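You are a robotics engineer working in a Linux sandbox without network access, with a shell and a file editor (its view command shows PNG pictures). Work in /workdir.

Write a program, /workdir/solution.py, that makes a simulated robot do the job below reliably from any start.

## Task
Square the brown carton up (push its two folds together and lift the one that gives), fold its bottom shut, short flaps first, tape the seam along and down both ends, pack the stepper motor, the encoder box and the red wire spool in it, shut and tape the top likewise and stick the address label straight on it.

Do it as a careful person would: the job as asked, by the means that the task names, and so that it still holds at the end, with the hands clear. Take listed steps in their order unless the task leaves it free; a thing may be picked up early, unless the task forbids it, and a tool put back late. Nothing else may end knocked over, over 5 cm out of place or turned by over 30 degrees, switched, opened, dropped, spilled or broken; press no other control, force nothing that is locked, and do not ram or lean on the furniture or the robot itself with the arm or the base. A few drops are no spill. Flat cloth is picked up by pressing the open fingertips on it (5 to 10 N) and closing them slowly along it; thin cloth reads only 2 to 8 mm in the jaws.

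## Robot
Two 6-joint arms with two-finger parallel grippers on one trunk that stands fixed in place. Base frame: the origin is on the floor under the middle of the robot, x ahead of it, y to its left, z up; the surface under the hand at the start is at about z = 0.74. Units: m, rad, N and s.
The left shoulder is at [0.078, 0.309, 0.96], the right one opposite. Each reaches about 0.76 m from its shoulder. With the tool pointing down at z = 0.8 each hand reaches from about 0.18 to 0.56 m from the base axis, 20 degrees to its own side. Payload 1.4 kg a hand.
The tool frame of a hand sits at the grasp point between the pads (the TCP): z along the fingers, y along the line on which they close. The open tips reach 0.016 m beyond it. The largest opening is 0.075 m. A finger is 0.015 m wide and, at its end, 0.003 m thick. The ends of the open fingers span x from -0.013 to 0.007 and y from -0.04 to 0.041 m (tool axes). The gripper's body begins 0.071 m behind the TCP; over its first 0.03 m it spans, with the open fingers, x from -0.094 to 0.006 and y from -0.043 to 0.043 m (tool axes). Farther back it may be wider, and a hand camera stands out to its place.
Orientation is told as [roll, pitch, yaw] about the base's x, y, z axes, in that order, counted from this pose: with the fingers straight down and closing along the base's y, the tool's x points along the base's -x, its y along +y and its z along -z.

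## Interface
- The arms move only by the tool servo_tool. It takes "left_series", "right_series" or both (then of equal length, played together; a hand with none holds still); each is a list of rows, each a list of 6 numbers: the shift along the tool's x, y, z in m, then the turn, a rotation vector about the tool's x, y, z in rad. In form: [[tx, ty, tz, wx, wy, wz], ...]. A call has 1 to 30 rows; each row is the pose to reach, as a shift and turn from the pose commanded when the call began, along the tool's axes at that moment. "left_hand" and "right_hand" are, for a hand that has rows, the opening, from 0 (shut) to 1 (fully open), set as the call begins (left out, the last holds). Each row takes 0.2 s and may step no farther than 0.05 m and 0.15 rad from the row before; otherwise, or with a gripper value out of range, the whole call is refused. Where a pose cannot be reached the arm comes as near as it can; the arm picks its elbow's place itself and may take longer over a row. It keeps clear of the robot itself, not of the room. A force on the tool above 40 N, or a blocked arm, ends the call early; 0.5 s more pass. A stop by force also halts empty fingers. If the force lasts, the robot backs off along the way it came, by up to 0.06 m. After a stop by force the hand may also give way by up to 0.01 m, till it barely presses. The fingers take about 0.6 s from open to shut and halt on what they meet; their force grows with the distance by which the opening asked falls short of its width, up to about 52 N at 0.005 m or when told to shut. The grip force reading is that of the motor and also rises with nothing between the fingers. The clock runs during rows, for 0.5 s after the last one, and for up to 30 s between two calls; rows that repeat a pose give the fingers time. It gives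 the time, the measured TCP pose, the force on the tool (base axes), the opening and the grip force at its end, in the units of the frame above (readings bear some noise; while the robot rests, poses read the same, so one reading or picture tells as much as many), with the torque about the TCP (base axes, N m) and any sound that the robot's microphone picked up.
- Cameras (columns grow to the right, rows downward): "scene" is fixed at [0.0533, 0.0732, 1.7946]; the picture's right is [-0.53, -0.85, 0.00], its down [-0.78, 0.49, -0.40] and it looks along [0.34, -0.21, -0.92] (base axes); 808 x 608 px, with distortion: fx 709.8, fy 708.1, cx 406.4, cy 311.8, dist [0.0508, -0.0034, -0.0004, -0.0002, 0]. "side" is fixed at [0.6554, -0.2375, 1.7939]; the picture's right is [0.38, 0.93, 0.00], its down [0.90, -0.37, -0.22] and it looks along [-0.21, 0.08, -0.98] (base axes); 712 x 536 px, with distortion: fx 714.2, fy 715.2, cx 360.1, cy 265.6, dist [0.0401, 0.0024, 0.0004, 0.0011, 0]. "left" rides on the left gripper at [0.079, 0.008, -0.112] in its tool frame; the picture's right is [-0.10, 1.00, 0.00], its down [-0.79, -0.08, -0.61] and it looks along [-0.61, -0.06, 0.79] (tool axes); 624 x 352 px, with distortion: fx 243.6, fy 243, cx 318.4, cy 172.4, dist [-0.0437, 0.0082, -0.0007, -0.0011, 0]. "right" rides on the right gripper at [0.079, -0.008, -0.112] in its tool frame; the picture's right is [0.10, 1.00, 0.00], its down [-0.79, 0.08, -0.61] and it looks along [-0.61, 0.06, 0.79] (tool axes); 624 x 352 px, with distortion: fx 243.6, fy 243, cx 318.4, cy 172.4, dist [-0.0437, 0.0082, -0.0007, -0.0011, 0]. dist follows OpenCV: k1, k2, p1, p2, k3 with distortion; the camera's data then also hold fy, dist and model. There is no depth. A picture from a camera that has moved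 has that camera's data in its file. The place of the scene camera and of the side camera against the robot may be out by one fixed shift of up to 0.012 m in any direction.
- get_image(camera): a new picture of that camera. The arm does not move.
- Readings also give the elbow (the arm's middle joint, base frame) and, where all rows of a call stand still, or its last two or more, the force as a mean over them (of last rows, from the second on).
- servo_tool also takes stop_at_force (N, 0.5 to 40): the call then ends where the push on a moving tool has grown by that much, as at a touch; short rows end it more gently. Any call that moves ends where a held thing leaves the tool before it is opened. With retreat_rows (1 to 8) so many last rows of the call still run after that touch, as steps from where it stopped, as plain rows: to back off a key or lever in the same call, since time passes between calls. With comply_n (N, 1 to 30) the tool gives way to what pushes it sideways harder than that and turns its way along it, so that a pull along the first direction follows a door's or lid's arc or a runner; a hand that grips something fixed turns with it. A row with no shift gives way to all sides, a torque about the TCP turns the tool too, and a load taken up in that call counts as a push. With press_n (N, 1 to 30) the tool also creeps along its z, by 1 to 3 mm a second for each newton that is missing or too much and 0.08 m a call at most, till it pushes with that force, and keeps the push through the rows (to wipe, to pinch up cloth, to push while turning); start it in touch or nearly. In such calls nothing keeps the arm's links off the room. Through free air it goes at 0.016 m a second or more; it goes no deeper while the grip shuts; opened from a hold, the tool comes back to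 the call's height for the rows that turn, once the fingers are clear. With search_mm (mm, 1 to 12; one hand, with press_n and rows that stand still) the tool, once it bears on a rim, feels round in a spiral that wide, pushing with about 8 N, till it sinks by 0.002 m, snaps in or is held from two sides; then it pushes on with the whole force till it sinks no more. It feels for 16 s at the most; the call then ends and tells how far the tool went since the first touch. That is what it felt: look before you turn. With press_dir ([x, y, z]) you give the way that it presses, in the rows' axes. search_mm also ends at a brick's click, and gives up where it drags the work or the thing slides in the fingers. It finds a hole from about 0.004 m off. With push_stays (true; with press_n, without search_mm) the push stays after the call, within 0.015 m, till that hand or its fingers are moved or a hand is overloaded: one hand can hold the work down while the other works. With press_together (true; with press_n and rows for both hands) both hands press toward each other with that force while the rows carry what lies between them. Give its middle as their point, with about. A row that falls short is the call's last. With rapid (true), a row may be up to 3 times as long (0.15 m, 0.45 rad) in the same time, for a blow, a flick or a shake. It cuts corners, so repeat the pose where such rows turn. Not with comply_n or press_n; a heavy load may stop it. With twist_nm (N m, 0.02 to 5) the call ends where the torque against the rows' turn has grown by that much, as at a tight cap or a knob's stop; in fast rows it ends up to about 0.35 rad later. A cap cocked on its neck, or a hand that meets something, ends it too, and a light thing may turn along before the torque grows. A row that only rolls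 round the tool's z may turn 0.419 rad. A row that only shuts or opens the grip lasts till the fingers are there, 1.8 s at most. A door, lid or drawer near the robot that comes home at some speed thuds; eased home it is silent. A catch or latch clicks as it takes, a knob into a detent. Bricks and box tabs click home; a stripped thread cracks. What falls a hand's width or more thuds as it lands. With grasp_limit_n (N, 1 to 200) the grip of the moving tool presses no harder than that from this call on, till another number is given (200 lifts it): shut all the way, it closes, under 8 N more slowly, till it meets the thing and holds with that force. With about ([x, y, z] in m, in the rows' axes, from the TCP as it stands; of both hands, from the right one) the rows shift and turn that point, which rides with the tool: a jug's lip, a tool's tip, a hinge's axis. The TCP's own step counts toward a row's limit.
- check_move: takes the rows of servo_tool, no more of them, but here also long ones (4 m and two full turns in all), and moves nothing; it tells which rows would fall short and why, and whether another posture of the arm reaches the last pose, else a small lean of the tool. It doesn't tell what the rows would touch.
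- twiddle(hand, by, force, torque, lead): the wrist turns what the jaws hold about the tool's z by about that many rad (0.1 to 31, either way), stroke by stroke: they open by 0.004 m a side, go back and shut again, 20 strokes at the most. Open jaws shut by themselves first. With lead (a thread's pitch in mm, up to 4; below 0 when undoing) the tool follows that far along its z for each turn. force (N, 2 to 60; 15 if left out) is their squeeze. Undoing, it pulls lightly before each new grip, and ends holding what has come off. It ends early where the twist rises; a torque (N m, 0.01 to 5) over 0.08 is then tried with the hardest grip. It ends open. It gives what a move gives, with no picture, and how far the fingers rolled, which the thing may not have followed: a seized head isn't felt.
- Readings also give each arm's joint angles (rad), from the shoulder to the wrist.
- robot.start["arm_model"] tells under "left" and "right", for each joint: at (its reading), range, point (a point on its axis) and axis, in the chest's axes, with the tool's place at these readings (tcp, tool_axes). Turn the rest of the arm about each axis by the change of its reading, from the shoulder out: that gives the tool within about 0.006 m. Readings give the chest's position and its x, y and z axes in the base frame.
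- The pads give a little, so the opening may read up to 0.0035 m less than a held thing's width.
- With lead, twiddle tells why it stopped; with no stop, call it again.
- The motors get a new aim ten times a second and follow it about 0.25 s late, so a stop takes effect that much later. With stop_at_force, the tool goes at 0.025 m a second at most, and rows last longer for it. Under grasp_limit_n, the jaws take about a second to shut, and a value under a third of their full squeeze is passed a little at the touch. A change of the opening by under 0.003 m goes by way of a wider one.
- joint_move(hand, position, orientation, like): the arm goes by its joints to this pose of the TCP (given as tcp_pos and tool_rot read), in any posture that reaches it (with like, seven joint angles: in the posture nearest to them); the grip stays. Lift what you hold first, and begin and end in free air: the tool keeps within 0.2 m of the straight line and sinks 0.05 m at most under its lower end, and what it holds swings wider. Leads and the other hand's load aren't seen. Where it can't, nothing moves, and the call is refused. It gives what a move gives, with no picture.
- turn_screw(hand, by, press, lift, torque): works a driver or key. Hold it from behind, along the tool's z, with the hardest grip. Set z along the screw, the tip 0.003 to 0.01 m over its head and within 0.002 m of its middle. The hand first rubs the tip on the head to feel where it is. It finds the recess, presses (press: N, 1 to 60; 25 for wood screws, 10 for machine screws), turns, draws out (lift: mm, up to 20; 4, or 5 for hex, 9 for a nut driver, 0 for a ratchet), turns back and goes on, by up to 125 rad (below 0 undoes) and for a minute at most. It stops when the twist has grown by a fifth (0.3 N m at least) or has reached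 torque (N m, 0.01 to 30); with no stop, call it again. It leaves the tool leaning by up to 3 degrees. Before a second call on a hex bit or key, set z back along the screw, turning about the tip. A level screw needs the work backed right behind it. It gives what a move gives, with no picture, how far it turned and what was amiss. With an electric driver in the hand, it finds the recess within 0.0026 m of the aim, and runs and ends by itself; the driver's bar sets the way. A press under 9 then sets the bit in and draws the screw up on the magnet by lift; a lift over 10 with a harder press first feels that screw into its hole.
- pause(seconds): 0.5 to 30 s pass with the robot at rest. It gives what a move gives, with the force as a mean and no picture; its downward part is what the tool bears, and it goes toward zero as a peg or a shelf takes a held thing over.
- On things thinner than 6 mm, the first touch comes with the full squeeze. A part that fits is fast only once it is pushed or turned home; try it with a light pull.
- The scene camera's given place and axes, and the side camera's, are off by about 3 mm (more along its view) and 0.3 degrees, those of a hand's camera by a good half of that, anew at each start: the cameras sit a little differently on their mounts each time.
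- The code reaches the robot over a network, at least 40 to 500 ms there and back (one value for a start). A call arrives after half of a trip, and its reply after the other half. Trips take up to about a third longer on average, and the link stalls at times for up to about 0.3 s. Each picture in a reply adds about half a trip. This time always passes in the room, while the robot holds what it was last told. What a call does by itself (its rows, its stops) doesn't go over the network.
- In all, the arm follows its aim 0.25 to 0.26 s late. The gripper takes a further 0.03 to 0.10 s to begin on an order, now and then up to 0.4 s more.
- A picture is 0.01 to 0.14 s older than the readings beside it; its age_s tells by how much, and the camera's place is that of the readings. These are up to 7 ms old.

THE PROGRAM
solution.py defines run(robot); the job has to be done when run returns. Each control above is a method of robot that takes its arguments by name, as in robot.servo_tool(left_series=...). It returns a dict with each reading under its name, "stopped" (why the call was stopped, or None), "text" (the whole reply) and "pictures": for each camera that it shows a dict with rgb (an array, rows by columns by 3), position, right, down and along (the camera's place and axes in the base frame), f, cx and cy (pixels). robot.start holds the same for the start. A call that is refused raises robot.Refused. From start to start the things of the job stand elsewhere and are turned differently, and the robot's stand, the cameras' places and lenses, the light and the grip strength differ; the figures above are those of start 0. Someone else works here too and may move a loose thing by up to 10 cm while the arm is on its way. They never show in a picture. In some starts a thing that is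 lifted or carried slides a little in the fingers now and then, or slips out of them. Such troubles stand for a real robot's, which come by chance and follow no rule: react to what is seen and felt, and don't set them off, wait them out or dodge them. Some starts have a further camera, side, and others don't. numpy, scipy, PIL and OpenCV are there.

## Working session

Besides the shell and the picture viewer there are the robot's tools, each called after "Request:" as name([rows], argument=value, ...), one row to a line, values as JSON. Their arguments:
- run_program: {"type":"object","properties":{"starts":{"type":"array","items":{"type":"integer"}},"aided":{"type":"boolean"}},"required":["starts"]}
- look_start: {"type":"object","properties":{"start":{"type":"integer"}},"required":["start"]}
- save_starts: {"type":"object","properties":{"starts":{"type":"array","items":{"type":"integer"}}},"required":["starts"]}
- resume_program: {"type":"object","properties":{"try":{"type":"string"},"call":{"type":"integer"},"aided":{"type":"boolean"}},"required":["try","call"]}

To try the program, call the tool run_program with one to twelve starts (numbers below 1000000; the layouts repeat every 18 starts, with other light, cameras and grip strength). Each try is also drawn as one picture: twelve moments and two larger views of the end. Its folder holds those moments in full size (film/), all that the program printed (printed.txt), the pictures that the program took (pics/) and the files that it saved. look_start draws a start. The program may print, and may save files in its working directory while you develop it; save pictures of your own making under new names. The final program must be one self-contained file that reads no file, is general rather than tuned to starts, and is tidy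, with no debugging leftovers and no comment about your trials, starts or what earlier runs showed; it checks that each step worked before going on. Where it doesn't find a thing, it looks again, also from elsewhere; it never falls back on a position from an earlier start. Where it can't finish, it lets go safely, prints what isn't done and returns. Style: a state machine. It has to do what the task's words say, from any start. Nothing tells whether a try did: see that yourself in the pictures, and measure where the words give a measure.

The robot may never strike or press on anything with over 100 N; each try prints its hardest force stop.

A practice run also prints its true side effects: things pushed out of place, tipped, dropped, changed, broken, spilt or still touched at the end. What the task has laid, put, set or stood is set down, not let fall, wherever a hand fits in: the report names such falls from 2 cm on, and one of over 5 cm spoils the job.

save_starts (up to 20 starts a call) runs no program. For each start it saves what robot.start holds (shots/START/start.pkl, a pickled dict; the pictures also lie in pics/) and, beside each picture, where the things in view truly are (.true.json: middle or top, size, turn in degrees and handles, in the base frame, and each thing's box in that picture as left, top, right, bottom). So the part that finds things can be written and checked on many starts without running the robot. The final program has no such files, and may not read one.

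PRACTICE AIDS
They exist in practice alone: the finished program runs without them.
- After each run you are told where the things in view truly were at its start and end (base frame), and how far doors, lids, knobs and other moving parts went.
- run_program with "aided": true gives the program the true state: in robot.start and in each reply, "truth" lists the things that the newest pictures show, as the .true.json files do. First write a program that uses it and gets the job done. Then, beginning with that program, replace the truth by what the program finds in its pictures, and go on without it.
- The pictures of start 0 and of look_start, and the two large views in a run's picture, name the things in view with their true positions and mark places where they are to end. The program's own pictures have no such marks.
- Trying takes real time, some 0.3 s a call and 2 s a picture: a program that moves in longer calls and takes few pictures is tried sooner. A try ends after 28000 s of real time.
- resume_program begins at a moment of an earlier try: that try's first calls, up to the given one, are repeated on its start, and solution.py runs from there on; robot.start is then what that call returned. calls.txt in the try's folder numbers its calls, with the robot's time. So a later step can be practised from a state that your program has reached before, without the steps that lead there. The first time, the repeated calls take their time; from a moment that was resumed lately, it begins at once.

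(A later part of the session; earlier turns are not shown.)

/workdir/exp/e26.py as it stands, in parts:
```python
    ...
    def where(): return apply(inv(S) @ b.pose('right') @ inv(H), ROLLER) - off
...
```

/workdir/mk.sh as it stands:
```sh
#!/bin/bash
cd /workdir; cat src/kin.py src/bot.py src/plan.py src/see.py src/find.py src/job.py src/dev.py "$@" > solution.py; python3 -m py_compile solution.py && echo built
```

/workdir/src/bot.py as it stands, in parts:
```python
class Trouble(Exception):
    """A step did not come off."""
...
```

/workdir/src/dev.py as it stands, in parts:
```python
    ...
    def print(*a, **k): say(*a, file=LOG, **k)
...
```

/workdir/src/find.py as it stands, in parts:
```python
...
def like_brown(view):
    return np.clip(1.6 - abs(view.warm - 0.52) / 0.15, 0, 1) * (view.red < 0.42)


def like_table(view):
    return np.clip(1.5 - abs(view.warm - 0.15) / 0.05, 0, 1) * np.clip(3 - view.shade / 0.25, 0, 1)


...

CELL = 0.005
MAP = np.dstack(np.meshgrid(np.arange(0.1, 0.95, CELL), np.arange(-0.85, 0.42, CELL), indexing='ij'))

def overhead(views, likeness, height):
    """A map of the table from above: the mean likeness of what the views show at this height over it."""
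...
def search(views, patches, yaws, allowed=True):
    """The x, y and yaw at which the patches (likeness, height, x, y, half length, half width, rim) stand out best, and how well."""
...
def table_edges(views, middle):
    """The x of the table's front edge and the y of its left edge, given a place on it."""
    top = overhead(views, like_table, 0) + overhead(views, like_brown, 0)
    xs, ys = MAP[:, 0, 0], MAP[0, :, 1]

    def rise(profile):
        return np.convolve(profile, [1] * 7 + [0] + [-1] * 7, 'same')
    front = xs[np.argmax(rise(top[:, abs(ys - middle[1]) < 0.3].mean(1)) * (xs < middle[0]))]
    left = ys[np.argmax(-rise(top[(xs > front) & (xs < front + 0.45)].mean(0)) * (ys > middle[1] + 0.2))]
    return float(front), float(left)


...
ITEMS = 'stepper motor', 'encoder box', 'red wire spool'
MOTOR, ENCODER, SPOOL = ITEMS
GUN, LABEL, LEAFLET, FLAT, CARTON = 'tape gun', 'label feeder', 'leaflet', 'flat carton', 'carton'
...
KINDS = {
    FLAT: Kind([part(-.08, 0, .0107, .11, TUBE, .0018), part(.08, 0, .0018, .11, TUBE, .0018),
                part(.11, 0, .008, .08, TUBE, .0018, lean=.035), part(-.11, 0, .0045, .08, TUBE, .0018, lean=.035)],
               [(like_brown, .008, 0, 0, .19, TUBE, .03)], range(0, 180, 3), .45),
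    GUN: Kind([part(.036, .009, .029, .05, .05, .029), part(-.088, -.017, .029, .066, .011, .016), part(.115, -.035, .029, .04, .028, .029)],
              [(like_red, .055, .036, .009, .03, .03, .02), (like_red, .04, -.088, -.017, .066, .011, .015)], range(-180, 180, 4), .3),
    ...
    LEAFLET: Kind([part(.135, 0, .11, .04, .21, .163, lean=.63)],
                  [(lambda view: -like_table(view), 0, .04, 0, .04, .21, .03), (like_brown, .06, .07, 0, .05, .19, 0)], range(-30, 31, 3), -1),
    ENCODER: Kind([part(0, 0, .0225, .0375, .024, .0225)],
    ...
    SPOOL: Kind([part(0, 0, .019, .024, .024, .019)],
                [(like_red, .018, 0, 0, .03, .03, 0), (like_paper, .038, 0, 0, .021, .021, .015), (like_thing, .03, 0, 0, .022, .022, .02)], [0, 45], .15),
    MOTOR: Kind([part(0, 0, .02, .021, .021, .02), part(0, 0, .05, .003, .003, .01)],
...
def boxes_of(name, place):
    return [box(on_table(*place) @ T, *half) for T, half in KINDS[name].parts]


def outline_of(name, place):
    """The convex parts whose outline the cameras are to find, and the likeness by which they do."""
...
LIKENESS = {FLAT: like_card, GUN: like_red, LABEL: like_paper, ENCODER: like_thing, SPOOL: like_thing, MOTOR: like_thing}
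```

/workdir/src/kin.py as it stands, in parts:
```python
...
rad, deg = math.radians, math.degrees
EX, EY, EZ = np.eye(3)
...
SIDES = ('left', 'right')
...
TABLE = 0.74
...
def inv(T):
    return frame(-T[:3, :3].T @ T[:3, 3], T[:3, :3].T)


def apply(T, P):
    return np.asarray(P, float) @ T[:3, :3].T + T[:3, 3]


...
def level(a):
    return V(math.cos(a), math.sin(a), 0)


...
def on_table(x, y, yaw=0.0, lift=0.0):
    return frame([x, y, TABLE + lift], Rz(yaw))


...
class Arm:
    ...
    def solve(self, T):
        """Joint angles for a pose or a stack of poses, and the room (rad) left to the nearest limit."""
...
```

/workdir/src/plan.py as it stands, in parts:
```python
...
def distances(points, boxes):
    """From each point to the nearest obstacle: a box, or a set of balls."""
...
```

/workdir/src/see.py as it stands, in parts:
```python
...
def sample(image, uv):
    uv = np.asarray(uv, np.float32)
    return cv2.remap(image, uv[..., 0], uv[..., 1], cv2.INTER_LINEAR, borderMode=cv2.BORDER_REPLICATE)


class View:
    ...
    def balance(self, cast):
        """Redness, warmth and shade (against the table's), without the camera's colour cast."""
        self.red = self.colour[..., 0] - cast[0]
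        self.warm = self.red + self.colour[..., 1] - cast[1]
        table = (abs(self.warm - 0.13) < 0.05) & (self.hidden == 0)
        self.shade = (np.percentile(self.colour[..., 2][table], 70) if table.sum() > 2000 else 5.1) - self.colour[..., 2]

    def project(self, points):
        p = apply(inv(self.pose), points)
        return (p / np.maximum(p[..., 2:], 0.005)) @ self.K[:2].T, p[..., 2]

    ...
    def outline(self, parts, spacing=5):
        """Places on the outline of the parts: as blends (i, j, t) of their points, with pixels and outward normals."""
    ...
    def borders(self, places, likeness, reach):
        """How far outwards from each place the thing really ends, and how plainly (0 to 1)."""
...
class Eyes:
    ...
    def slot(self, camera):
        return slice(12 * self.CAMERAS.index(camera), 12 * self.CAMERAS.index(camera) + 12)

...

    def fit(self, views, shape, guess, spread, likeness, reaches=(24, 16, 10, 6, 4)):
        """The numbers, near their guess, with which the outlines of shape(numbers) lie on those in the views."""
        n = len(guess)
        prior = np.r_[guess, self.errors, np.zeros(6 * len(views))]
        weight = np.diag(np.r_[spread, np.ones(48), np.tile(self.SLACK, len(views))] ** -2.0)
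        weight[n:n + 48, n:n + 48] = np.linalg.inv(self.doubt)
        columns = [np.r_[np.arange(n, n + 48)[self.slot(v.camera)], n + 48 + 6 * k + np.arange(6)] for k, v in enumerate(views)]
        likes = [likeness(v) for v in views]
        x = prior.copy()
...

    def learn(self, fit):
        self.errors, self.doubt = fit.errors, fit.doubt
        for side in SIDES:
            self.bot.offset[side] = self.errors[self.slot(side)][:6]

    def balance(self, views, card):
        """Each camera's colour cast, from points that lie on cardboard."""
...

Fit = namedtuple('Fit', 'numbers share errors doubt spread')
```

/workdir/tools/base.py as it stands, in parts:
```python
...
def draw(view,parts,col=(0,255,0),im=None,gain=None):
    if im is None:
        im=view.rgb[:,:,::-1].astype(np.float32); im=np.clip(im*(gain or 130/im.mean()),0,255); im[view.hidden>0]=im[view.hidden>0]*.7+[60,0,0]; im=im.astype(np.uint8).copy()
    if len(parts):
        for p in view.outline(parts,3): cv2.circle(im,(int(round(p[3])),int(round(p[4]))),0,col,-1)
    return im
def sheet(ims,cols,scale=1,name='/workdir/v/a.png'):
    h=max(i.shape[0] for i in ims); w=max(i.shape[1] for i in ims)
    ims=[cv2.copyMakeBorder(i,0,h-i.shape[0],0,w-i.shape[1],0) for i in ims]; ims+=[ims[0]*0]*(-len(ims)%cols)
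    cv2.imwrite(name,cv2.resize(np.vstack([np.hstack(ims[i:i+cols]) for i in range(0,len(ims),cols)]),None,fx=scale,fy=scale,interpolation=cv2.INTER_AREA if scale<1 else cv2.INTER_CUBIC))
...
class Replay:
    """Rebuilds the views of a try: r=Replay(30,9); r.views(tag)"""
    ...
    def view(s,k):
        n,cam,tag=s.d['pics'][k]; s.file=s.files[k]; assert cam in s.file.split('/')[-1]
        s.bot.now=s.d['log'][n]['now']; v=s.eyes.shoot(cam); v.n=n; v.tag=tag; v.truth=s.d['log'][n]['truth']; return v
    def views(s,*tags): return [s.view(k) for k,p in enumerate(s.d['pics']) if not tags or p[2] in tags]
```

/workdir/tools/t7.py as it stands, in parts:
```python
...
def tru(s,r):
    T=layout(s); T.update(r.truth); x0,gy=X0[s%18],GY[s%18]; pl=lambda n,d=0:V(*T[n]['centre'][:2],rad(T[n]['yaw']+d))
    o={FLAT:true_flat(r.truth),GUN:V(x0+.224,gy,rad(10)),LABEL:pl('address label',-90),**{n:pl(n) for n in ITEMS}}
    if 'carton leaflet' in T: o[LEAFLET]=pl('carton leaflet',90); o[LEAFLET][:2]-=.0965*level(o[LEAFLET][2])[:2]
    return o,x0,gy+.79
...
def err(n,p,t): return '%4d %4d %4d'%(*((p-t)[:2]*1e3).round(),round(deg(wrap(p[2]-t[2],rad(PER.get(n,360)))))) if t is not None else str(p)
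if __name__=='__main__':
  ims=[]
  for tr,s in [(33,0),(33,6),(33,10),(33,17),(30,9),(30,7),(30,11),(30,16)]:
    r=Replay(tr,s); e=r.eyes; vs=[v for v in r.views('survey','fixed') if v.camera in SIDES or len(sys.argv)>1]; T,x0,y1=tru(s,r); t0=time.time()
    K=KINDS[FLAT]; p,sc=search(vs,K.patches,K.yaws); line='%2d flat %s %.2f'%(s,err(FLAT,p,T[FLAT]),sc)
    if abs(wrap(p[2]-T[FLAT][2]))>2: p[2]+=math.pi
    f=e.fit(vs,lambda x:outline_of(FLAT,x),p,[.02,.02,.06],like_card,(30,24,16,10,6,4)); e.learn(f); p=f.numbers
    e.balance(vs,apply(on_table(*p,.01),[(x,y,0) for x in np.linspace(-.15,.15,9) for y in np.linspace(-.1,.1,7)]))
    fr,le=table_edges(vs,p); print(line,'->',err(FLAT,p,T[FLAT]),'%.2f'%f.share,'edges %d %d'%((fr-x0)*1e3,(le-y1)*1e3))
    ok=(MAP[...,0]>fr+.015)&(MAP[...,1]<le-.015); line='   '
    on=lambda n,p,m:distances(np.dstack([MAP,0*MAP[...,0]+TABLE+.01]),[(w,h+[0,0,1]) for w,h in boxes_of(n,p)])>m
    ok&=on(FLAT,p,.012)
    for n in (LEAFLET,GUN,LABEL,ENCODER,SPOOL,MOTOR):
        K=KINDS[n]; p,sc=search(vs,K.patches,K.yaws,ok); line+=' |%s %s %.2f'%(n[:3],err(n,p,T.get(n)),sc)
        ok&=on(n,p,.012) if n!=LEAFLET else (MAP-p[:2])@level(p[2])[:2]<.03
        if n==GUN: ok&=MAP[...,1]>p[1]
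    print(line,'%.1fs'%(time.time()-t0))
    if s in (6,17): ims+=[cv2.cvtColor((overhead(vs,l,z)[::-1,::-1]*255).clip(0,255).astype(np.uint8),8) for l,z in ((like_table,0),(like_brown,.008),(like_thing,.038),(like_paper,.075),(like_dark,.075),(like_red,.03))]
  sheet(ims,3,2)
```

View /workdir/v/a.png

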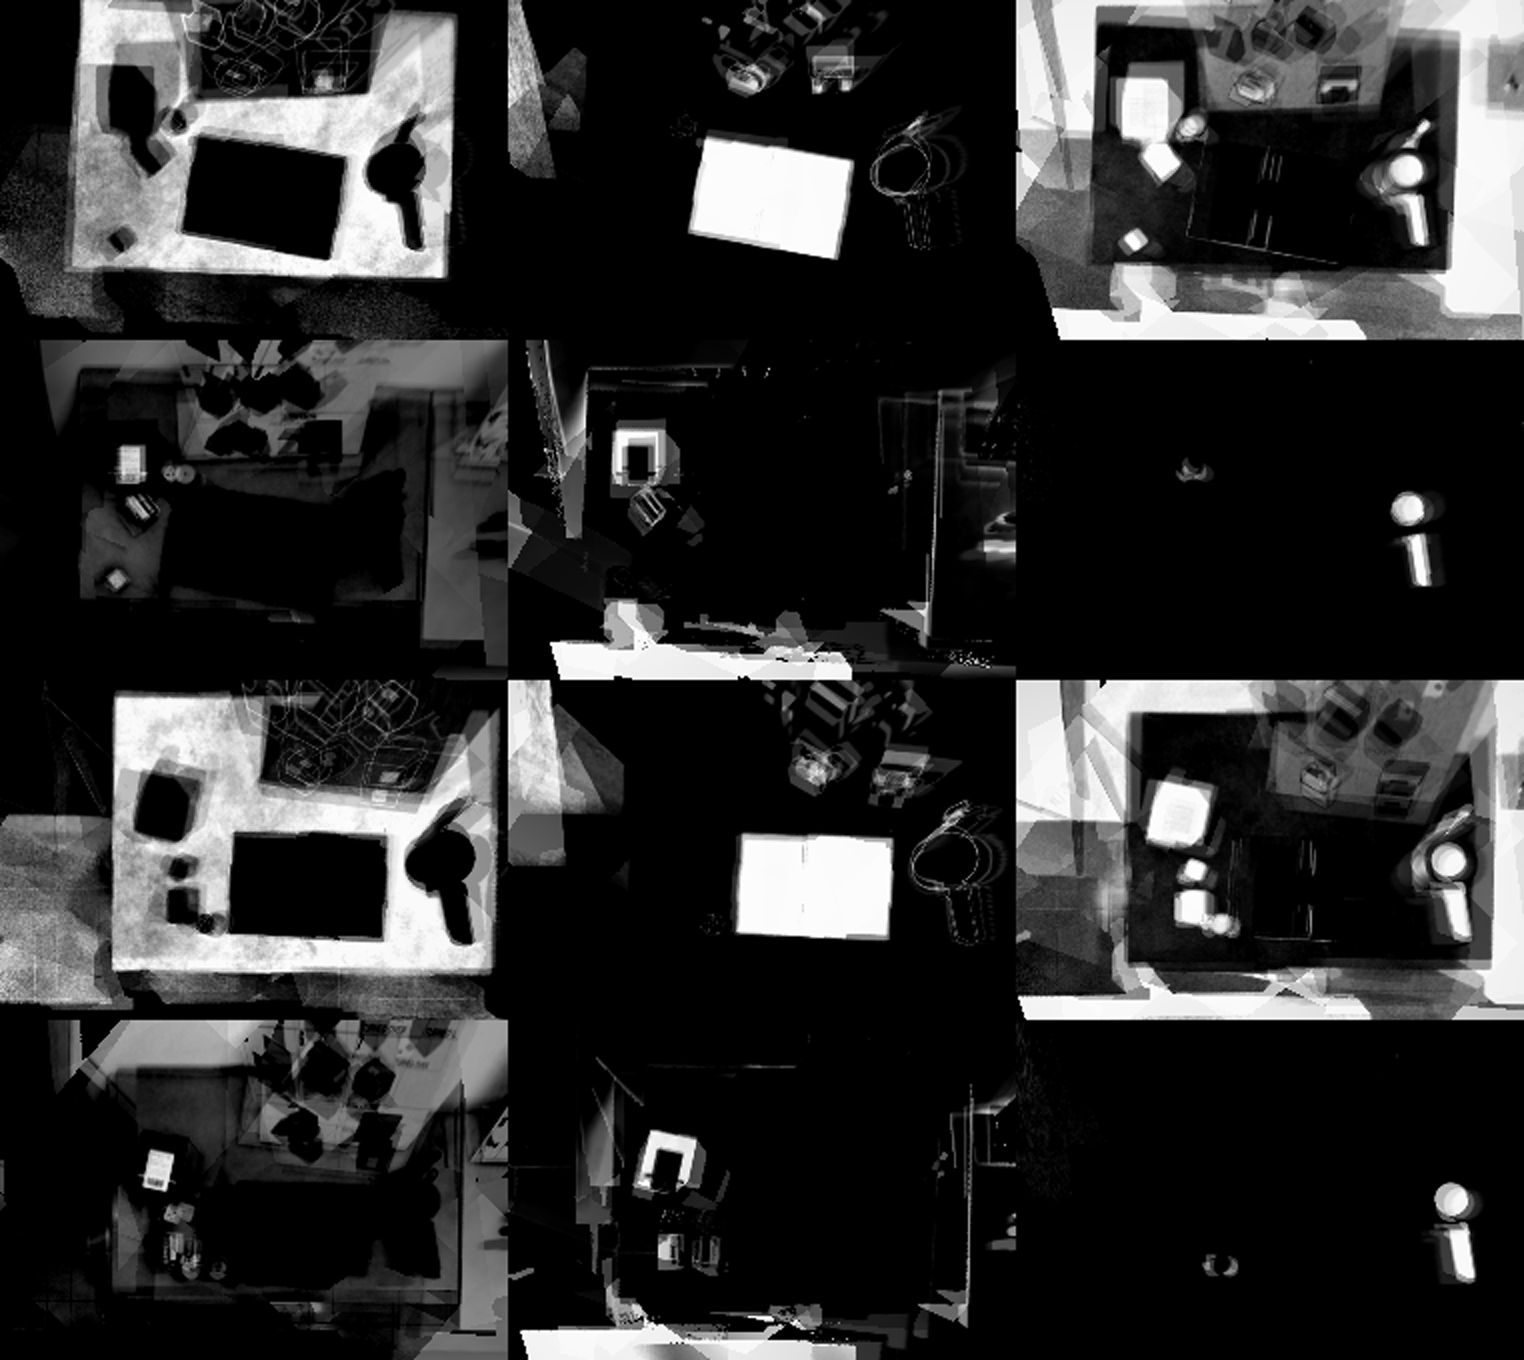

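```bash
cd /workdir; python3 - <<'EOF'
s=open('src/find.py').read()
s=s.replace("""    top = overhead(views, like_table, 0) + overhead(views, like_brown, 0)
""","""    top = overhead(views, like_table, 0)
""")
s=s.replace("np.convolve(profile, [1] * 7 + [0] + [-1] * 7, 'same')","np.convolve(np.pad(profile, 7, 'edge'), [1] * 7 + [0] + [-1] * 7, 'valid')")
s=s.replace("    return np.clip(1.5 - abs(view.warm - 0.15) / 0.05, 0, 1) * np.clip(3 - view.shade / 0.25, 0, 1)",
"    return np.clip(view.warm / 0.13, 0, 1) * np.clip(1 - view.shade / 0.8, 0, 1) * (view.warm < 0.3) + like_brown(view)")
s=s.replace("[(lambda view: -like_table(view), 0, .04, 0, .04, .21, .03), (like_brown, .06, .07, 0, .05, .19, 0)], range(-30, 31, 3), -1)",
"[(like_thing, 0, .02, 0, .02, .21, .025), (like_brown, .05, .04, 0, .03, .19, .02)], range(-30, 31, 3), .08)")
open('src/find.py','w').write(s)
s=open('tools/t7.py').read()
s=s.replace("for n in (LEAFLET,GUN,LABEL,ENCODER,SPOOL,MOTOR):","flat=p\n    for n in (GUN,LABEL,LEAFLET,ENCODER,SPOOL,MOTOR):").replace("K.yaws,ok);","K.yaws,ok&((MAP[...,0]>flat[0]+.12) if n==LEAFLET else True));")
open('tools/t7.py','w').write(s)
EOF
python3 tools/t7.py
```

```text
 0 flat    3   -5    3 0.75 ->   -8    4    1 0.69 edges -9 6
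    |tap   -9    1   -2 0.56 |lab  -11    7    2 0.66 |lea  277  452  -11 0.21 |enc   -9   12   -2 0.45 |red   -9    2    0 0.43 |ste  -12    2   16 0.62 6.0s
 6 flat  -17   12    2 0.67 ->   -2   -4   -2 0.87 edges -9 6
    |tap  -14    1   -6 0.64 |lab   10   -2   -2 0.56 |lea  198 -279   -4 0.17 |enc    0  -13  -80 0.33 |red    3   -9    0 0.40 |ste   13    0  -11 0.56 4.4s
10 flat  -15   -5    0 0.85 ->    4    0    0 0.93 edges -4 6
    |tap    6    1    2 0.68 |lab    5    5    0 0.66 |lea    8    0    0 0.14 |enc   -3    5    5 0.43 |red    0    5    0 0.47 |ste   10    5    5 0.61 5.4s
17 flat  -30  -14   -4 0.70 ->    2    0   -1 0.85 edges 0 6
    |tap   11    1    2 0.52 |lab    5    0    1 0.67 |lea  250  485    6 0.32 |enc    2   23  -11 0.49 |red    1    7    0 0.46 |ste    7    3   19 0.60 5.5s
 9 flat    4  -13    0 0.79 ->   -9   -5   -1 0.87 edges -14 1
    |tap  -14   -9   -2 0.80 |lab    2   -6    0 0.66 |lea  254  250   -7 0.29 |enc    3   -2   -4 0.46 |red    0   -4    0 0.46 |ste    3   -5    2 0.59 4.1s
 7 flat  -16    4   -1 0.85 ->   -7   -1   -1 0.92 edges -9 6
    |tap   -9    6    2 0.70 |lab   -5   -5   -4 0.68 |lea [ 0.91 -0.6   0.  ] 0.22 |enc   -8   -1   13 0.42 |red -209  -46    0 0.47 |ste  208   46    1 0.63 4.5s
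11 flat  -20    6    1 0.72 ->  -11    3    0 0.88 edges -19 -148
    |tap  -14    6    2 0.73 |lab   42 -113   77 0.31 |lea  -15   -2   -2 0.13 |enc   37 -119   24 0.24 |red   85  -34    0 0.49 |ste -250   91  -43 0.18 4.3s
16 flat   -1    4   -1 0.81 ->   -9    3   -1 0.93 edges -14 6
    |tap   -9    6    2 0.75 |lab    0    4    1 0.55 |lea  -22  477   -9 0.15 |enc    0    2   -6 0.47 |red  104 -103    0 0.45 |ste -108  112  -30 0.45 3.1s
```

```bash
cd /workdir; python3 - <<'EOF'
s=open('src/find.py').read()
s=s.replace("[(like_thing, 0, .02, 0, .02, .21, .025), (like_brown, .05, .04, 0, .03, .19, .02)], range(-30, 31, 3), .08)",
"[(like_print, 0, .03, 0, .03, .21, .025), (like_brown, .05, .04, 0, .03, .19, .02)], range(-30, 31, 3), .08)")
s=s.replace('''CELL = 0.005
''','''def like_print(view):
    """Paper with brown pictures on it."""
    return np.clip((0.12 - view.warm) / 0.1, 0, 1) * (view.warm > -0.06) * (view.shade < 0.5) + like_brown(view)


CELL = 0.005
''')
s=s.replace("[(like_red, .018, 0, 0, .03, .03, 0), (like_paper, .038, 0, 0, .021, .021, .015), (like_thing, .03, 0, 0, .022, .022, .02)], [0, 45], .15)",
"[(like_red, .018, 0, 0, .03, .03, 0)] * 3 + [(like_thing, .035, 0, 0, .022, .022, .02)], [0, 45], .15)")
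s+='''

def locate(eyes, name, views, allowed):
    """Where the thing is, by its patches and then its outline; None if it is not to be seen."""
    kind = KINDS[name]
    place, score = search(views, kind.patches, kind.yaws, allowed)
    if score < kind.least:
        return None
    if name == LEAFLET:
        return place
    turns = {ENCODER: (0, 45, 90, 135), MOTOR: (0, 30, 60)}.get(name, (0,))
    fits = [eyes.fit(views, lambda p: outline_of(name, p), place + [0, 0, rad(turn)], [.012, .012, .3 if name in ITEMS else .08],
                     LIKENESS[name], (10, 8, 6, 4, 3)) for turn in turns]
    return max(fits, key=lambda fit: fit.share)
'''
open('src/find.py','w').write(s)
s=open('tools/t7.py').read()
s=s.replace("(MAP[...,0]>flat[0]+.12) if","(abs(MAP[...,0]-flat[0]-.27)<.15)&(abs(MAP[...,1]-flat[1])<.25) if")
s=s.replace("        ok&=on(n,p,.012) if","""        if n!=LEAFLET:
            f=locate(e,n,vs,ok)
            if f: p=f.numbers; l2+=' |%s %s %.2f'%(n[:3],err(n,p,T.get(n)),f.share); found[n]=p
        ok&=on(n,p,.012) if""").replace("line='   '","line=l2='   '; found={}").replace("    if s in (6,17)","""    print(l2)
    if tr==33:
        line='near'
        for n,v in zip(ITEMS+(LABEL,GUN),r.views('near')):
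            f=e.fit([v],lambda x:outline_of(n,x),found[n],[.012,.012,.3],LIKENESS[n],(20,14,10,6,4,3)); line+=' |%s %s %.2f'%(n[:3],err(n,f.numbers,T.get(n)),f.share); ims.append(draw(v,outline_of(n,f.numbers)))
        print(line)
    if 0""").replace("sheet(ims,3,2)","sheet(ims,5,.6)")
open('tools/t7.py','w').write(s)
EOF
python3 tools/t7.py
```

```text
 0 flat    3   -5    3 0.75 ->   -8    4    1 0.69 edges -9 6
    |tap   -9    1   -2 0.56 |lab  -11    2    2 0.66 |lea  -13   -3    1 0.17 |enc   -9   12    8 0.45 |red  -19 -578    0 0.24 |ste  -12    2   16 0.62 14.1s
    |tap   -7   -2    0 0.48 |lab  -11    4    1 0.95 |enc  -10    5    1 0.60 |red  -27 -582    0 0.21 |ste  -12    2    2 0.80
near |ste  -15    1    2 1.00 |enc  -14    1    2 1.00 |red  -27 -582    0 0.00 |lab  -10    7    1 0.96 |tap  -13   -7    0 0.77
 6 flat  -17   12    2 0.67 ->   -2   -4   -2 0.87 edges -9 6
    |tap  -14    1   -6 0.64 |lab   10   -7   -2 0.55 |lea   -7  -19   -1 0.17 |enc   -5  -13  -80 0.34 |red -192 -544    0 0.32 |ste   13    5  -41 0.57 11.1s
    |tap  -12   -8   -2 0.64 |lab   10   -6   -1 0.92 |enc    4  -10   -2 0.50 |red -189 -550    0 0.36 |ste   12    3   -3 0.71
near |ste   12    5   -5 0.12 |enc   22   -4   -2 0.63 |red -189 -550    0 0.05 |lab   19    0   -1 0.94 |tap   -9  -11   -1 0.73
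10 flat  -15   -5    0 0.85 ->    4    0    0 0.93 edges -4 6
    |tap    6    1    2 0.68 |lab    5    5    0 0.65 |lea    3    5    0 0.20 |enc   -3    5   -5 0.46 |red  -45 -680    0 0.30 |ste   10    5    5 0.62 12.2s
    |tap   11   -4    1 0.75 |lab   -1    6    1 0.96 |enc   -4    1    0 0.71 |red  -44 -690    0 0.40 |ste    7    6   -2 0.67
near |ste    5    5   -1 0.95 |enc   -2    1   -1 0.85 |red  -44 -690    0 0.00 |lab    2    7    0 0.87 |tap   11   -1    1 0.74
17 flat  -30  -14   -4 0.70 ->    2    0   -1 0.85 edges 0 6
    |tap   11    1    2 0.52 |lab    5    0    1 0.62 |lea   10  -10    6 0.12 |enc    2   18  -21 0.44 |red   71 -573    0 0.38 |ste    7    3   19 0.51 12.4s
    |tap   13  -14   -2 0.62 |lab    5   -2    0 0.82 |enc    4    3   -3 0.63 |red   69 -578    0 0.32 |ste    7   -2   -4 0.61
near |ste   -3   -1   -1 0.32 |enc   -6   -6   -1 0.99 |red   69 -578    0 0.00 |lab   -2   -2   -1 0.95 |tap   14   -1   15 0.05
 9 flat    4  -13    0 0.79 ->   -9   -5   -1 0.87 edges -14 1
    |tap  -14   -9   -2 0.80 |lab    2   -1    0 0.65 |lea   -6   -5   -1 0.16 |enc   -2   -2   -4 0.47 |red    0   -4    0 0.21 |ste   -2   -5    2 0.60 8.6s
    |tap  -14   -8    0 0.93 |lab   -3   -5    1 0.95 |enc   -1   -6    0 0.83 |red   -1   -3    0 0.68 |ste    0   -3    2 0.71
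 7 flat  -16    4   -1 0.85 ->   -7   -1   -1 0.92 edges -9 6
    |tap   -9    6    2 0.70 |lab    0    0    1 0.64 |lea [ 0.725 -0.325  0.   ] 0.18 |enc   -8   -1   13 0.43 |red -124 -661    0 0.29 |ste   -2    1    1 0.69 8.0s
    |tap  -11    4    2 0.76 |lab   -3    1    0 0.96 |enc    0    0   -3 0.82 |red -120 -666    0 0.28 |ste   -7    0   -2 0.70
11 flat  -20    6    1 0.72 ->  -11    3    0 0.88 edges -19 -148
    |tap  -14    6    2 0.73 |lab   47 -108   77 0.32 |lea  200   28   25 0.14 |enc   42 -134   24 0.24 |red   85  -34    0 0.19 |ste  305  -44   32 0.31 7.6s
    |tap  -11    7    1 0.88 |lab   47 -107   77 0.00 |enc   49 -128  -69 0.26 |red   86  -36    0 0.59 |ste  303  -46   35 0.35
16 flat   -1    4   -1 0.81 ->   -9    3   -1 0.93 edges -14 6
    |tap   -9    6    2 0.75 |lab   -5    4    1 0.55 |lea  -17    7   -3 0.14 |enc    0    7   -6 0.47 |red  104  -98    0 0.18 |ste -108  112  -30 0.46 7.4s
    |tap  -12    3    0 0.91 |lab   -4    4   -1 0.95 |enc   -5    5   -1 0.95 |red  103  -99    0 0.61 |ste -107  113   -1 0.53
```

View /workdir/v/a.png

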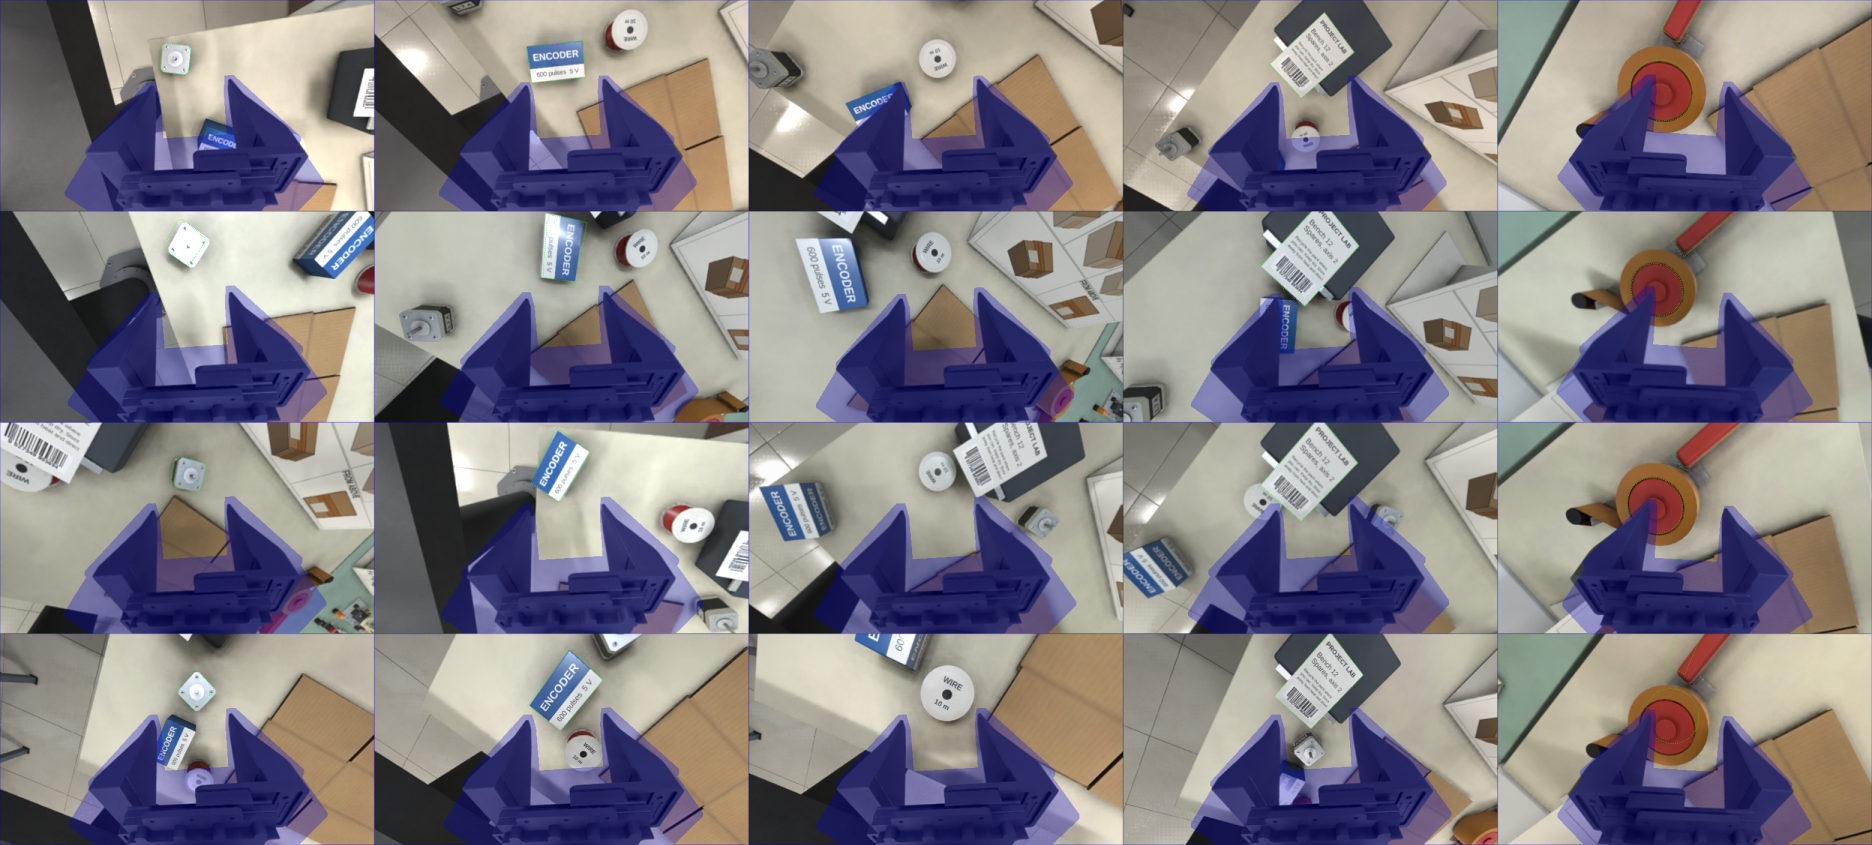

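```bash
cd /workdir; python3 - <<'EOF'
s=open('src/see.py').read()
a=s.index("    def fit(self"); b=s.index("    def learn(")
s=s[:a]+'''    def fit(self, views, models, reaches=(24, 16, 10, 6, 4)):
        """The numbers of each model, near its guess, with which its outline lies on that in the views; and the cameras' errors."""
        ends = np.cumsum([0] + [len(model.guess) for model in models])
        n = ends[-1]
        prior = np.concatenate([model.guess for model in models] + [self.errors, np.zeros(6 * len(views))])
        weight = np.diag(np.concatenate([model.spread for model in models] + [np.ones(48), np.tile(self.SLACK, len(views))]) ** -2.0)
        weight[n:n + 48, n:n + 48] = np.linalg.inv(self.doubt)
        columns = [np.r_[np.arange(n, n + 48)[self.slot(v.camera)], n + 48 + 6 * k + np.arange(6)] for k, v in enumerate(views)]
        likes = [[model.likeness(view).astype(np.float32) for view in views] for model in models]
        x = prior.copy()
        for reach in reaches:
            rows, nudges = [(np.zeros((0, len(x))), *np.zeros((3, 0)))], []
            for view, own in zip(views, columns):
                view.pose, *nudged = (self.place(view, e[:12], e[12:]) for e in x[own] + 1e-5 * np.eye(19, 18, -1))
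                nudges.append([view.pose @ inv(T) for T in nudged])
            for k, model in enumerate(models):
                numbers = x[ends[k]:ends[k + 1]]
                parts = model.shape(numbers)
                points = np.concatenate(parts)
                motion = np.stack([np.concatenate(model.shape(numbers + d)) - points for d in 1e-4 * np.eye(len(numbers))], -1) / 1e-4
                for view, own, like, nudged in zip(views, columns, likes[k], nudges):
                    places = view.outline(parts)
                    if len(places):
                        i, j, t = places[:, 0].astype(int), places[:, 1].astype(int), places[:, 2:3]
                        p = (1 - t) * points[i] + t * points[j]
                        pull = view.pull(p, places[:, 5:])
                        J = np.zeros((len(p), len(x)))
                        J[:, ends[k]:ends[k + 1]] = np.einsum('pi,pin->pn', pull, (1 - t[..., None]) * motion[i] + t[..., None] * motion[j])
                        J[:, own] = np.stack([(pull * (apply(T, p) - p)).sum(1) for T in nudged], 1) / 1e-5
                        rows.append((J, *view.borders(places, like, reach), np.full(len(p), k)))
            J, offset, plain, whose = (np.concatenate(column) for column in zip(*rows))
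            change = np.zeros(len(x))
            for scale in np.geomspace(reach, max(0.7, reach / 6), 6):
                w = plain / (1 + ((J @ change - offset) / scale) ** 2) ** 2 / (2 + 0.2 * scale) ** 2
                information = (J.T * w) @ J + weight
                change = np.linalg.solve(information, (J.T * w) @ offset - weight @ (x - prior))
            x += change
        for view, own in zip(views, columns):
            view.pose = self.place(view, x[own][:12], x[own][12:])
        good = (np.abs(J @ change - offset) < 2) & (plain > 0.2)
        doubt = np.linalg.inv(information)
        return Fit(x[:n], min(good[whose == k].sum() / max(np.sum(whose == k), 20) for k in range(len(models))), np.sqrt(doubt.diagonal()[:n]),
                   x[n:n + 48], doubt[n:n + 48, n:n + 48], {v.camera: x[own][12:] for v, own in zip(views, columns)})

'''+s[b:]
s=s.replace("Fit = namedtuple('Fit', 'numbers share errors doubt spread')","Model = namedtuple('Model', 'shape likeness guess spread')\nFit = namedtuple('Fit', 'numbers share spread errors doubt slack')")
s=s.replace('''        self.errors, self.doubt = fit.errors, fit.doubt
        for side in SIDES:
            self.bot.offset[side] = self.errors[self.slot(side)][:6]
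''','''        """Keeps the errors; an arm that has just looked also keeps most of the play that its last view showed."""
        self.errors, self.doubt = fit.errors, fit.doubt
        for side in SIDES:
            self.bot.offset[side] = self.errors[self.slot(side)][:6] + 0.7 * fit.slack.get(side, 0)
''')
open('src/see.py','w').write(s)
s=open('src/find.py').read()
s=s[:s.index("def locate(")]+'''def model_of(name, place, spread=0.012):
    return Model(lambda p: outline_of(name, p), LIKENESS[name], place, [spread, spread, 0.3 if name in ITEMS else 0.08])


def clear_of(name, place, margin):
    """The cells of the map that lie this far from a thing."""
    return distances(np.dstack([MAP, 0 * MAP[..., 0]]), [(T, half + EZ) for T, half in boxes_of(name, place)[:2 + (name == GUN)]]) > margin


def refine(eyes, name, views, place, reaches=(10, 8, 6, 4, 3)):
    """The best fit of the thing's outline near a place, whose yaw may be unsure."""
    turns = {ENCODER: (0, 45, 90, 135), MOTOR: (0, 30, 60)}.get(name, (0,))
    return max((eyes.fit(views, [model_of(name, place + [0, 0, rad(turn)])], reaches) for turn in turns), key=lambda fit: fit.share)


def stays_left(views, place):
    """The flat carton's place, turned so that its x points to the fold that stays down: the slits lie nearer to that one."""
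    def slits(x):
        points = apply(on_table(*place, .012), [(x + d, s * y, 0) for d in np.linspace(-.012, .012, 25) for y in (.07, .09, .11) for s in (-1, 1)])
        lines = [np.where(sample(v.hidden, uv) == 0, sample(v.shade, uv), np.nan) for v in views for uv in [v.project(points)[0].reshape(25, 6, 2)]]
        return np.nansum([np.ptp(line, axis=0) for line in lines])
    return place + [0, 0, math.pi * (slits(-.03) > slits(.03))]
'''
s=s.replace("[(T, half + EZ) for T, half in boxes_of(name, place)[:2 + (name == GUN)]]) > margin","[(T, half + EZ) for T, half in boxes_of(name, place)]) > margin").replace("np.dstack([MAP, 0 * MAP[..., 0]])","np.dstack([MAP, np.full(MAP.shape[:2], TABLE + 0.02)])")
s+='''

def take_stock(eyes, views):
    """The places of all things that the views show, and the table's front and left edges; the cameras are calibrated on the way."""
    def find(name, allowed):
        place, score = search(views, KINDS[name].patches, KINDS[name].yaws, allowed)
        if score < KINDS[name].least:
            raise Trouble('the %s is not to be seen' % name)
        return place
    fit = eyes.fit(views, [model_of(FLAT, find(FLAT, True), 0.02)], (30, 24, 16, 10, 6, 4))
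    places = {FLAT: stays_left(views, fit.numbers)}
    eyes.balance(views, apply(on_table(*places[FLAT], .01), [(x, y, 0) for x in np.linspace(-.15, .15, 9) for y in np.linspace(-.1, .1, 7)]))
    front, left = table_edges(views, places[FLAT])
    X, Y = MAP[..., 0] - places[FLAT][0], MAP[..., 1] - places[FLAT][1]
    free = (MAP[..., 0] > front + 0.01) & (MAP[..., 1] < left - 0.015) & clear_of(FLAT, places[FLAT], 0.012)
    for name in (GUN, LABEL, LEAFLET, ENCODER, SPOOL, MOTOR):
        places[name] = find(name, free & ((abs(X - 0.27) < 0.15) & (abs(Y) < 0.25) if name == LEAFLET else True))
        if name in ITEMS:
            places[name] = refine(eyes, name, views, places[name]).numbers
        free &= clear_of(name, places[name], 0.06 if name == GUN else -0.01 if name == LABEL else 0.012)
        if name == LEAFLET:
            free &= (MAP - places[name][:2]) @ level(places[name][2])[:2] < 0.03
    names = [name for name in places if name != LEAFLET]
    fit = eyes.fit(views, [model_of(name, places[name]) for name in names], (14, 10, 8, 6, 4, 3))
    eyes.learn(fit._replace(slack={}))
    places.update(zip(names, fit.numbers.reshape(-1, 3)))
    return places, front + 0.008, left - 0.005
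'''
open('src/find.py','w').write(s)
s=open('tools/t7.py').read()
s=s[:s.index("if __name__")]+'''if __name__=='__main__':
  for a in sys.argv[2:]:
    tr,s=map(int,a.split(':')); r=Replay(tr,s); e=r.eyes; vs=[v for v in r.views('survey','fixed') if v.camera in SIDES or sys.argv[1]=='f']; T,x0,y1=tru(s,r); t0=time.time()
    try: P,fr,le=take_stock(e,vs)
    except Trouble as t: print(s,t); continue
    print('%2d'%s,'|'.join('%s%s'%(n[:3],err(n,p,T.get(n))) for n,p in P.items()),'edges %d %d'%((fr-x0)*1e3,(le-y1)*1e3),'%.0fs'%(time.time()-t0),np.degrees(e.errors[:6]).round(1),np.degrees(e.errors[12:18]).round(1))
    if tr==33:
        line='     near'
        for n,v in zip(ITEMS+(LABEL,GUN),r.views('near')):
            f=e.fit([v],[model_of(n,P[n])],(20,14,10,6,4,3)); line+=' |%s %s %.2f'%(n[:3],err(n,f.numbers,T.get(n)),f.share)
        print(line); f=e.fit(r.views('cal'),[model_of(FLAT,P[FLAT],.003)]); print('     cal',err(FLAT,f.numbers,T[FLAT]),'%.2f'%f.share,np.degrees(f.errors[:6]).round(1),np.degrees(f.errors[12:18]).round(1))
'''
open('tools/t7.py','w').write(s)
EOF
python3 tools/t7.py h 33:0 33:6 33:10 33:17 30:9 30:7 30:16 & python3 tools/t7.py f 33:0 33:6 33:10 33:17 30:9 30:7 30:11 30:16 > /tmp/f.txt; wait; cat /tmp/f.txt
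```

```text
 0 fla -12   -1    0|tap -10   -5    0|lab -12    2    0|lea -13    2    1|enc -11    2   -1|red -79 -848    0|ste -12    0    1 edges -1 1 17s [-0.5  0.4  0.4  2.6 -2.9  1.3] [-1.6  0.3  0.8  2.7 -1.1  1.2]
     near |ste  -16   -1    1 1.00 |enc  -15    1   -1 0.56 |red  -79 -848    0 0.00 |lab  -11    3    0 0.96 |tap  -18   -9    0 0.80
     cal  -14   -3    0 0.69 [-0.5  0.6  0.4  2.4 -2.9  1.3] [-1.4  0.2  0.8  2.5 -1.3  1.6]
 6 fla  -2   -1   -1|tap  -9   -3   -1|lab   6   -1   -1|lea  -7  -29   -1|enc   5   -3   -2|red   4    0    0|ste   7    5   -2 edges -1 -3 19s [ 1.8 -0.4 -0.3 -1.6  2.2 -0.6] [-0.2 -0.1  0.1  0.9  1.  -0.1]
     near |ste    7    5   -2 0.00 |enc    6    2   -1 0.43 |red   16   -4    0 0.50 |lab   16    2   -1 0.94 |tap   -7   -7    0 0.76
     cal    2   -3   -2 0.65 [ 1.5 -0.  -0.3 -1.8  2.4 -0.6] [-0.2  0.1  0.1  0.7  0.9  0.2]
10 fla   3    1    1|tap   8    0    1|lab  -2    5    1|lea   8    0    0|enc  -4   -1    0|red  -2    3    0|ste   1    6    0 edges 3 1 18s [ 1.1 -0.2 -0.2  1.4 -0.2 -0.6] [ 1.6 -0.4 -0.7  0.   1.8 -1.1]
     near |ste    2    6    0 0.95 |enc   -5    1    0 0.78 |red   -2    5    0 0.85 |lab   -1    7    1 0.89 |tap   13    4    2 0.82
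     cal    5    4    1 0.79 [ 1.1 -0.2 -0.2  1.4 -0.2 -0.4] [ 1.5  0.  -0.8 -0.2  1.8 -1.1]
17 fla   1   -3    1|tap   7   -9    3|lab  -5    1    1|lea  10   -5    6|enc  -2   -2    0|red  53 -662    0|ste  -2   -2    1 edges 8 1 17s [ 0.2  0.5  0.2  1.6 -0.1 -0.7] [ 3.7 -0.8 -1.  -0.1  2.  -2.4]
     near |ste  -11    1    0 1.00 |enc  -11   -3    1 0.99 |red   53 -662    0 0.00 |lab   -7    1    1 0.94 |tap    3   -4    4 0.03
     cal    4    5    3 0.60 [ 0.3  0.7  0.1  1.8 -0.5 -0.6] [ 3.2 -0.2 -1.5 -0.2  2.4 -2.8]
 9 fla  -7   -4   -2|tap -13   -7   -1|lab  -3   -7    1|lea  -6   -5   -7|enc   0   -6    1|red  -2   -4    0|ste   1   -5    0 edges -6 -3 9s [-0.2  0.7  0.5  2.  -0.1 -1.1] [-0.9  0.3  0.5  2.4 -1.3  0.6]
 7 fla  -4   -1   -1|tap  -9   -1    1|lab  -3   -2   -1|lea[ 0.72 -0.33  0.  ]|enc  -1    1   -3|red  -1    0    0|ste   1    0    1 edges -1 1 10s [ 0.1 -0.1 -0.   0.8  0.9 -0.1] [ 0.8  0.  -0.1  0.9 -0.2  0.3]
16 fla  -9    3   -1|tap -11    1    0|lab  -2    4   -1|lea -12    2   -3|enc  -5    2   -1|red 103  -95    0|ste-114  117  -34 edges -6 1 10s [ 0.2 -0.1 -0.1  0.4  0.4  0.9] [ 0.1 -0.2 -0.1  2.9 -0.4 -0.7]
 0 fla  -6    4    0|tap  -5    5    0|lab  -9    4    0|lea  -8    2    1|enc  -6    6    1|red -38 -733    0|ste 386 -1022   15 edges 3 1 20s [-0.2  0.6  0.5  2.  -3.1  1.5] [-1.4  0.9  0.9  1.3 -1.1  1.3]
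     near |ste  386 -1022   15 0.00 |enc  -12    0    1 0.95 |red  -38 -733    0 0.00 |lab   -8    6    0 0.95 |tap  -13   -7    0 0.72
     cal  -10   -1    0 0.70 [-0.3  0.8  0.6  2.  -3.2  1.5] [-1.2  0.7  1.   1.5 -1.5  1.6]
6 the red wire spool is not to be seen
10 fla   5    2    1|tap   7    2    0|lab   1    3    0|lea   8    5    0|enc   1    2   -1|red   1    2    0|ste   4    2    3 edges 8 1 21s [ 1.  -0.1 -0.2  1.  -0.3 -0.1] [ 1.4 -0.3 -0.4 -0.4  1.6 -0.7]
     near |ste    4    4   -1 0.92 |enc   -2    1   -1 0.83 |red    0    3    0 0.85 |lab    1    5    0 0.88 |tap   12    3    1 0.80
     cal    5    4    0 0.76 [ 1.  -0.1 -0.2  1.1 -0.4 -0.1] [ 1.4 -0.  -0.5 -0.5  1.6 -0.8]
17 fla  -2   -3    0|tap   2   -5    1|lab  -5   -1    0|lea   5    5    3|enc  -3   -1   -1|red  -4    0    0|ste  -3   -2   -7 edges 8 1 18s [ 0.   0.5  0.2  1.6 -0.2 -0.4] [ 3.6 -0.7 -1.   0.1  1.8 -2.2]
     near |ste  -11    0    1 0.49 |enc  -12   -4    0 0.99 |red  -13   -5    0 0.95 |lab   -8   -1    0 0.95 |tap    0   10    0 0.20
     cal    2    5    3 0.60 [ 0.1  0.7  0.2  1.9 -0.5 -0.4] [ 3.2 -0.1 -1.5 -0.   2.3 -2.8]
 9 fla  -2   -1    0|tap  -1    0    1|lab  -2   -1    1|lea  -1   -5    2|enc   0   -1    1|red  -3    1    0|ste   1   -5    0 edges 3 -3 12s [-0.   0.5  0.4  2.3 -0.4 -1.1] [ 0.4  0.5  0.5  1.5 -1.3  0. ]
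 7 fla  -1    3    0|tap   0    2    1|lab  -1    3    0|lea[ 0.73 -0.29  0.  ]|enc  -1    0    0|red  -2    3    0|ste  -1    2   -2 edges 3 1 12s [ 0.4 -0.   0.   0.8  1.  -0.7] [ 1.2  0.1 -0.1  0.5 -0.  -0. ]
11 fla  -4    6    0|tap  -4    2    2|lab  37 -114   77|lea  60   43  -32|enc  77 -969  -76|red  -5    5    0|ste  -4    4    4 edges -6 -163 10s [ 0.3 -0.1 -0.2  1.4  0.9 -0.7] [ 0.7 -0.2 -0.4  0.4 -1.5  2.1]
16 fla  -6    1    0|tap  -8    2    0|lab  -3    2    0|lea  -7   -3    0|enc  -3   -1   -1|red 105 -103    0|ste-114  107  -10 edges -1 -3 10s [ 0.2  0.1 -0.   0.1  0.3  0.6] [ 0.1 -0.1 -0.   2.5 -0.1 -0.9]
```

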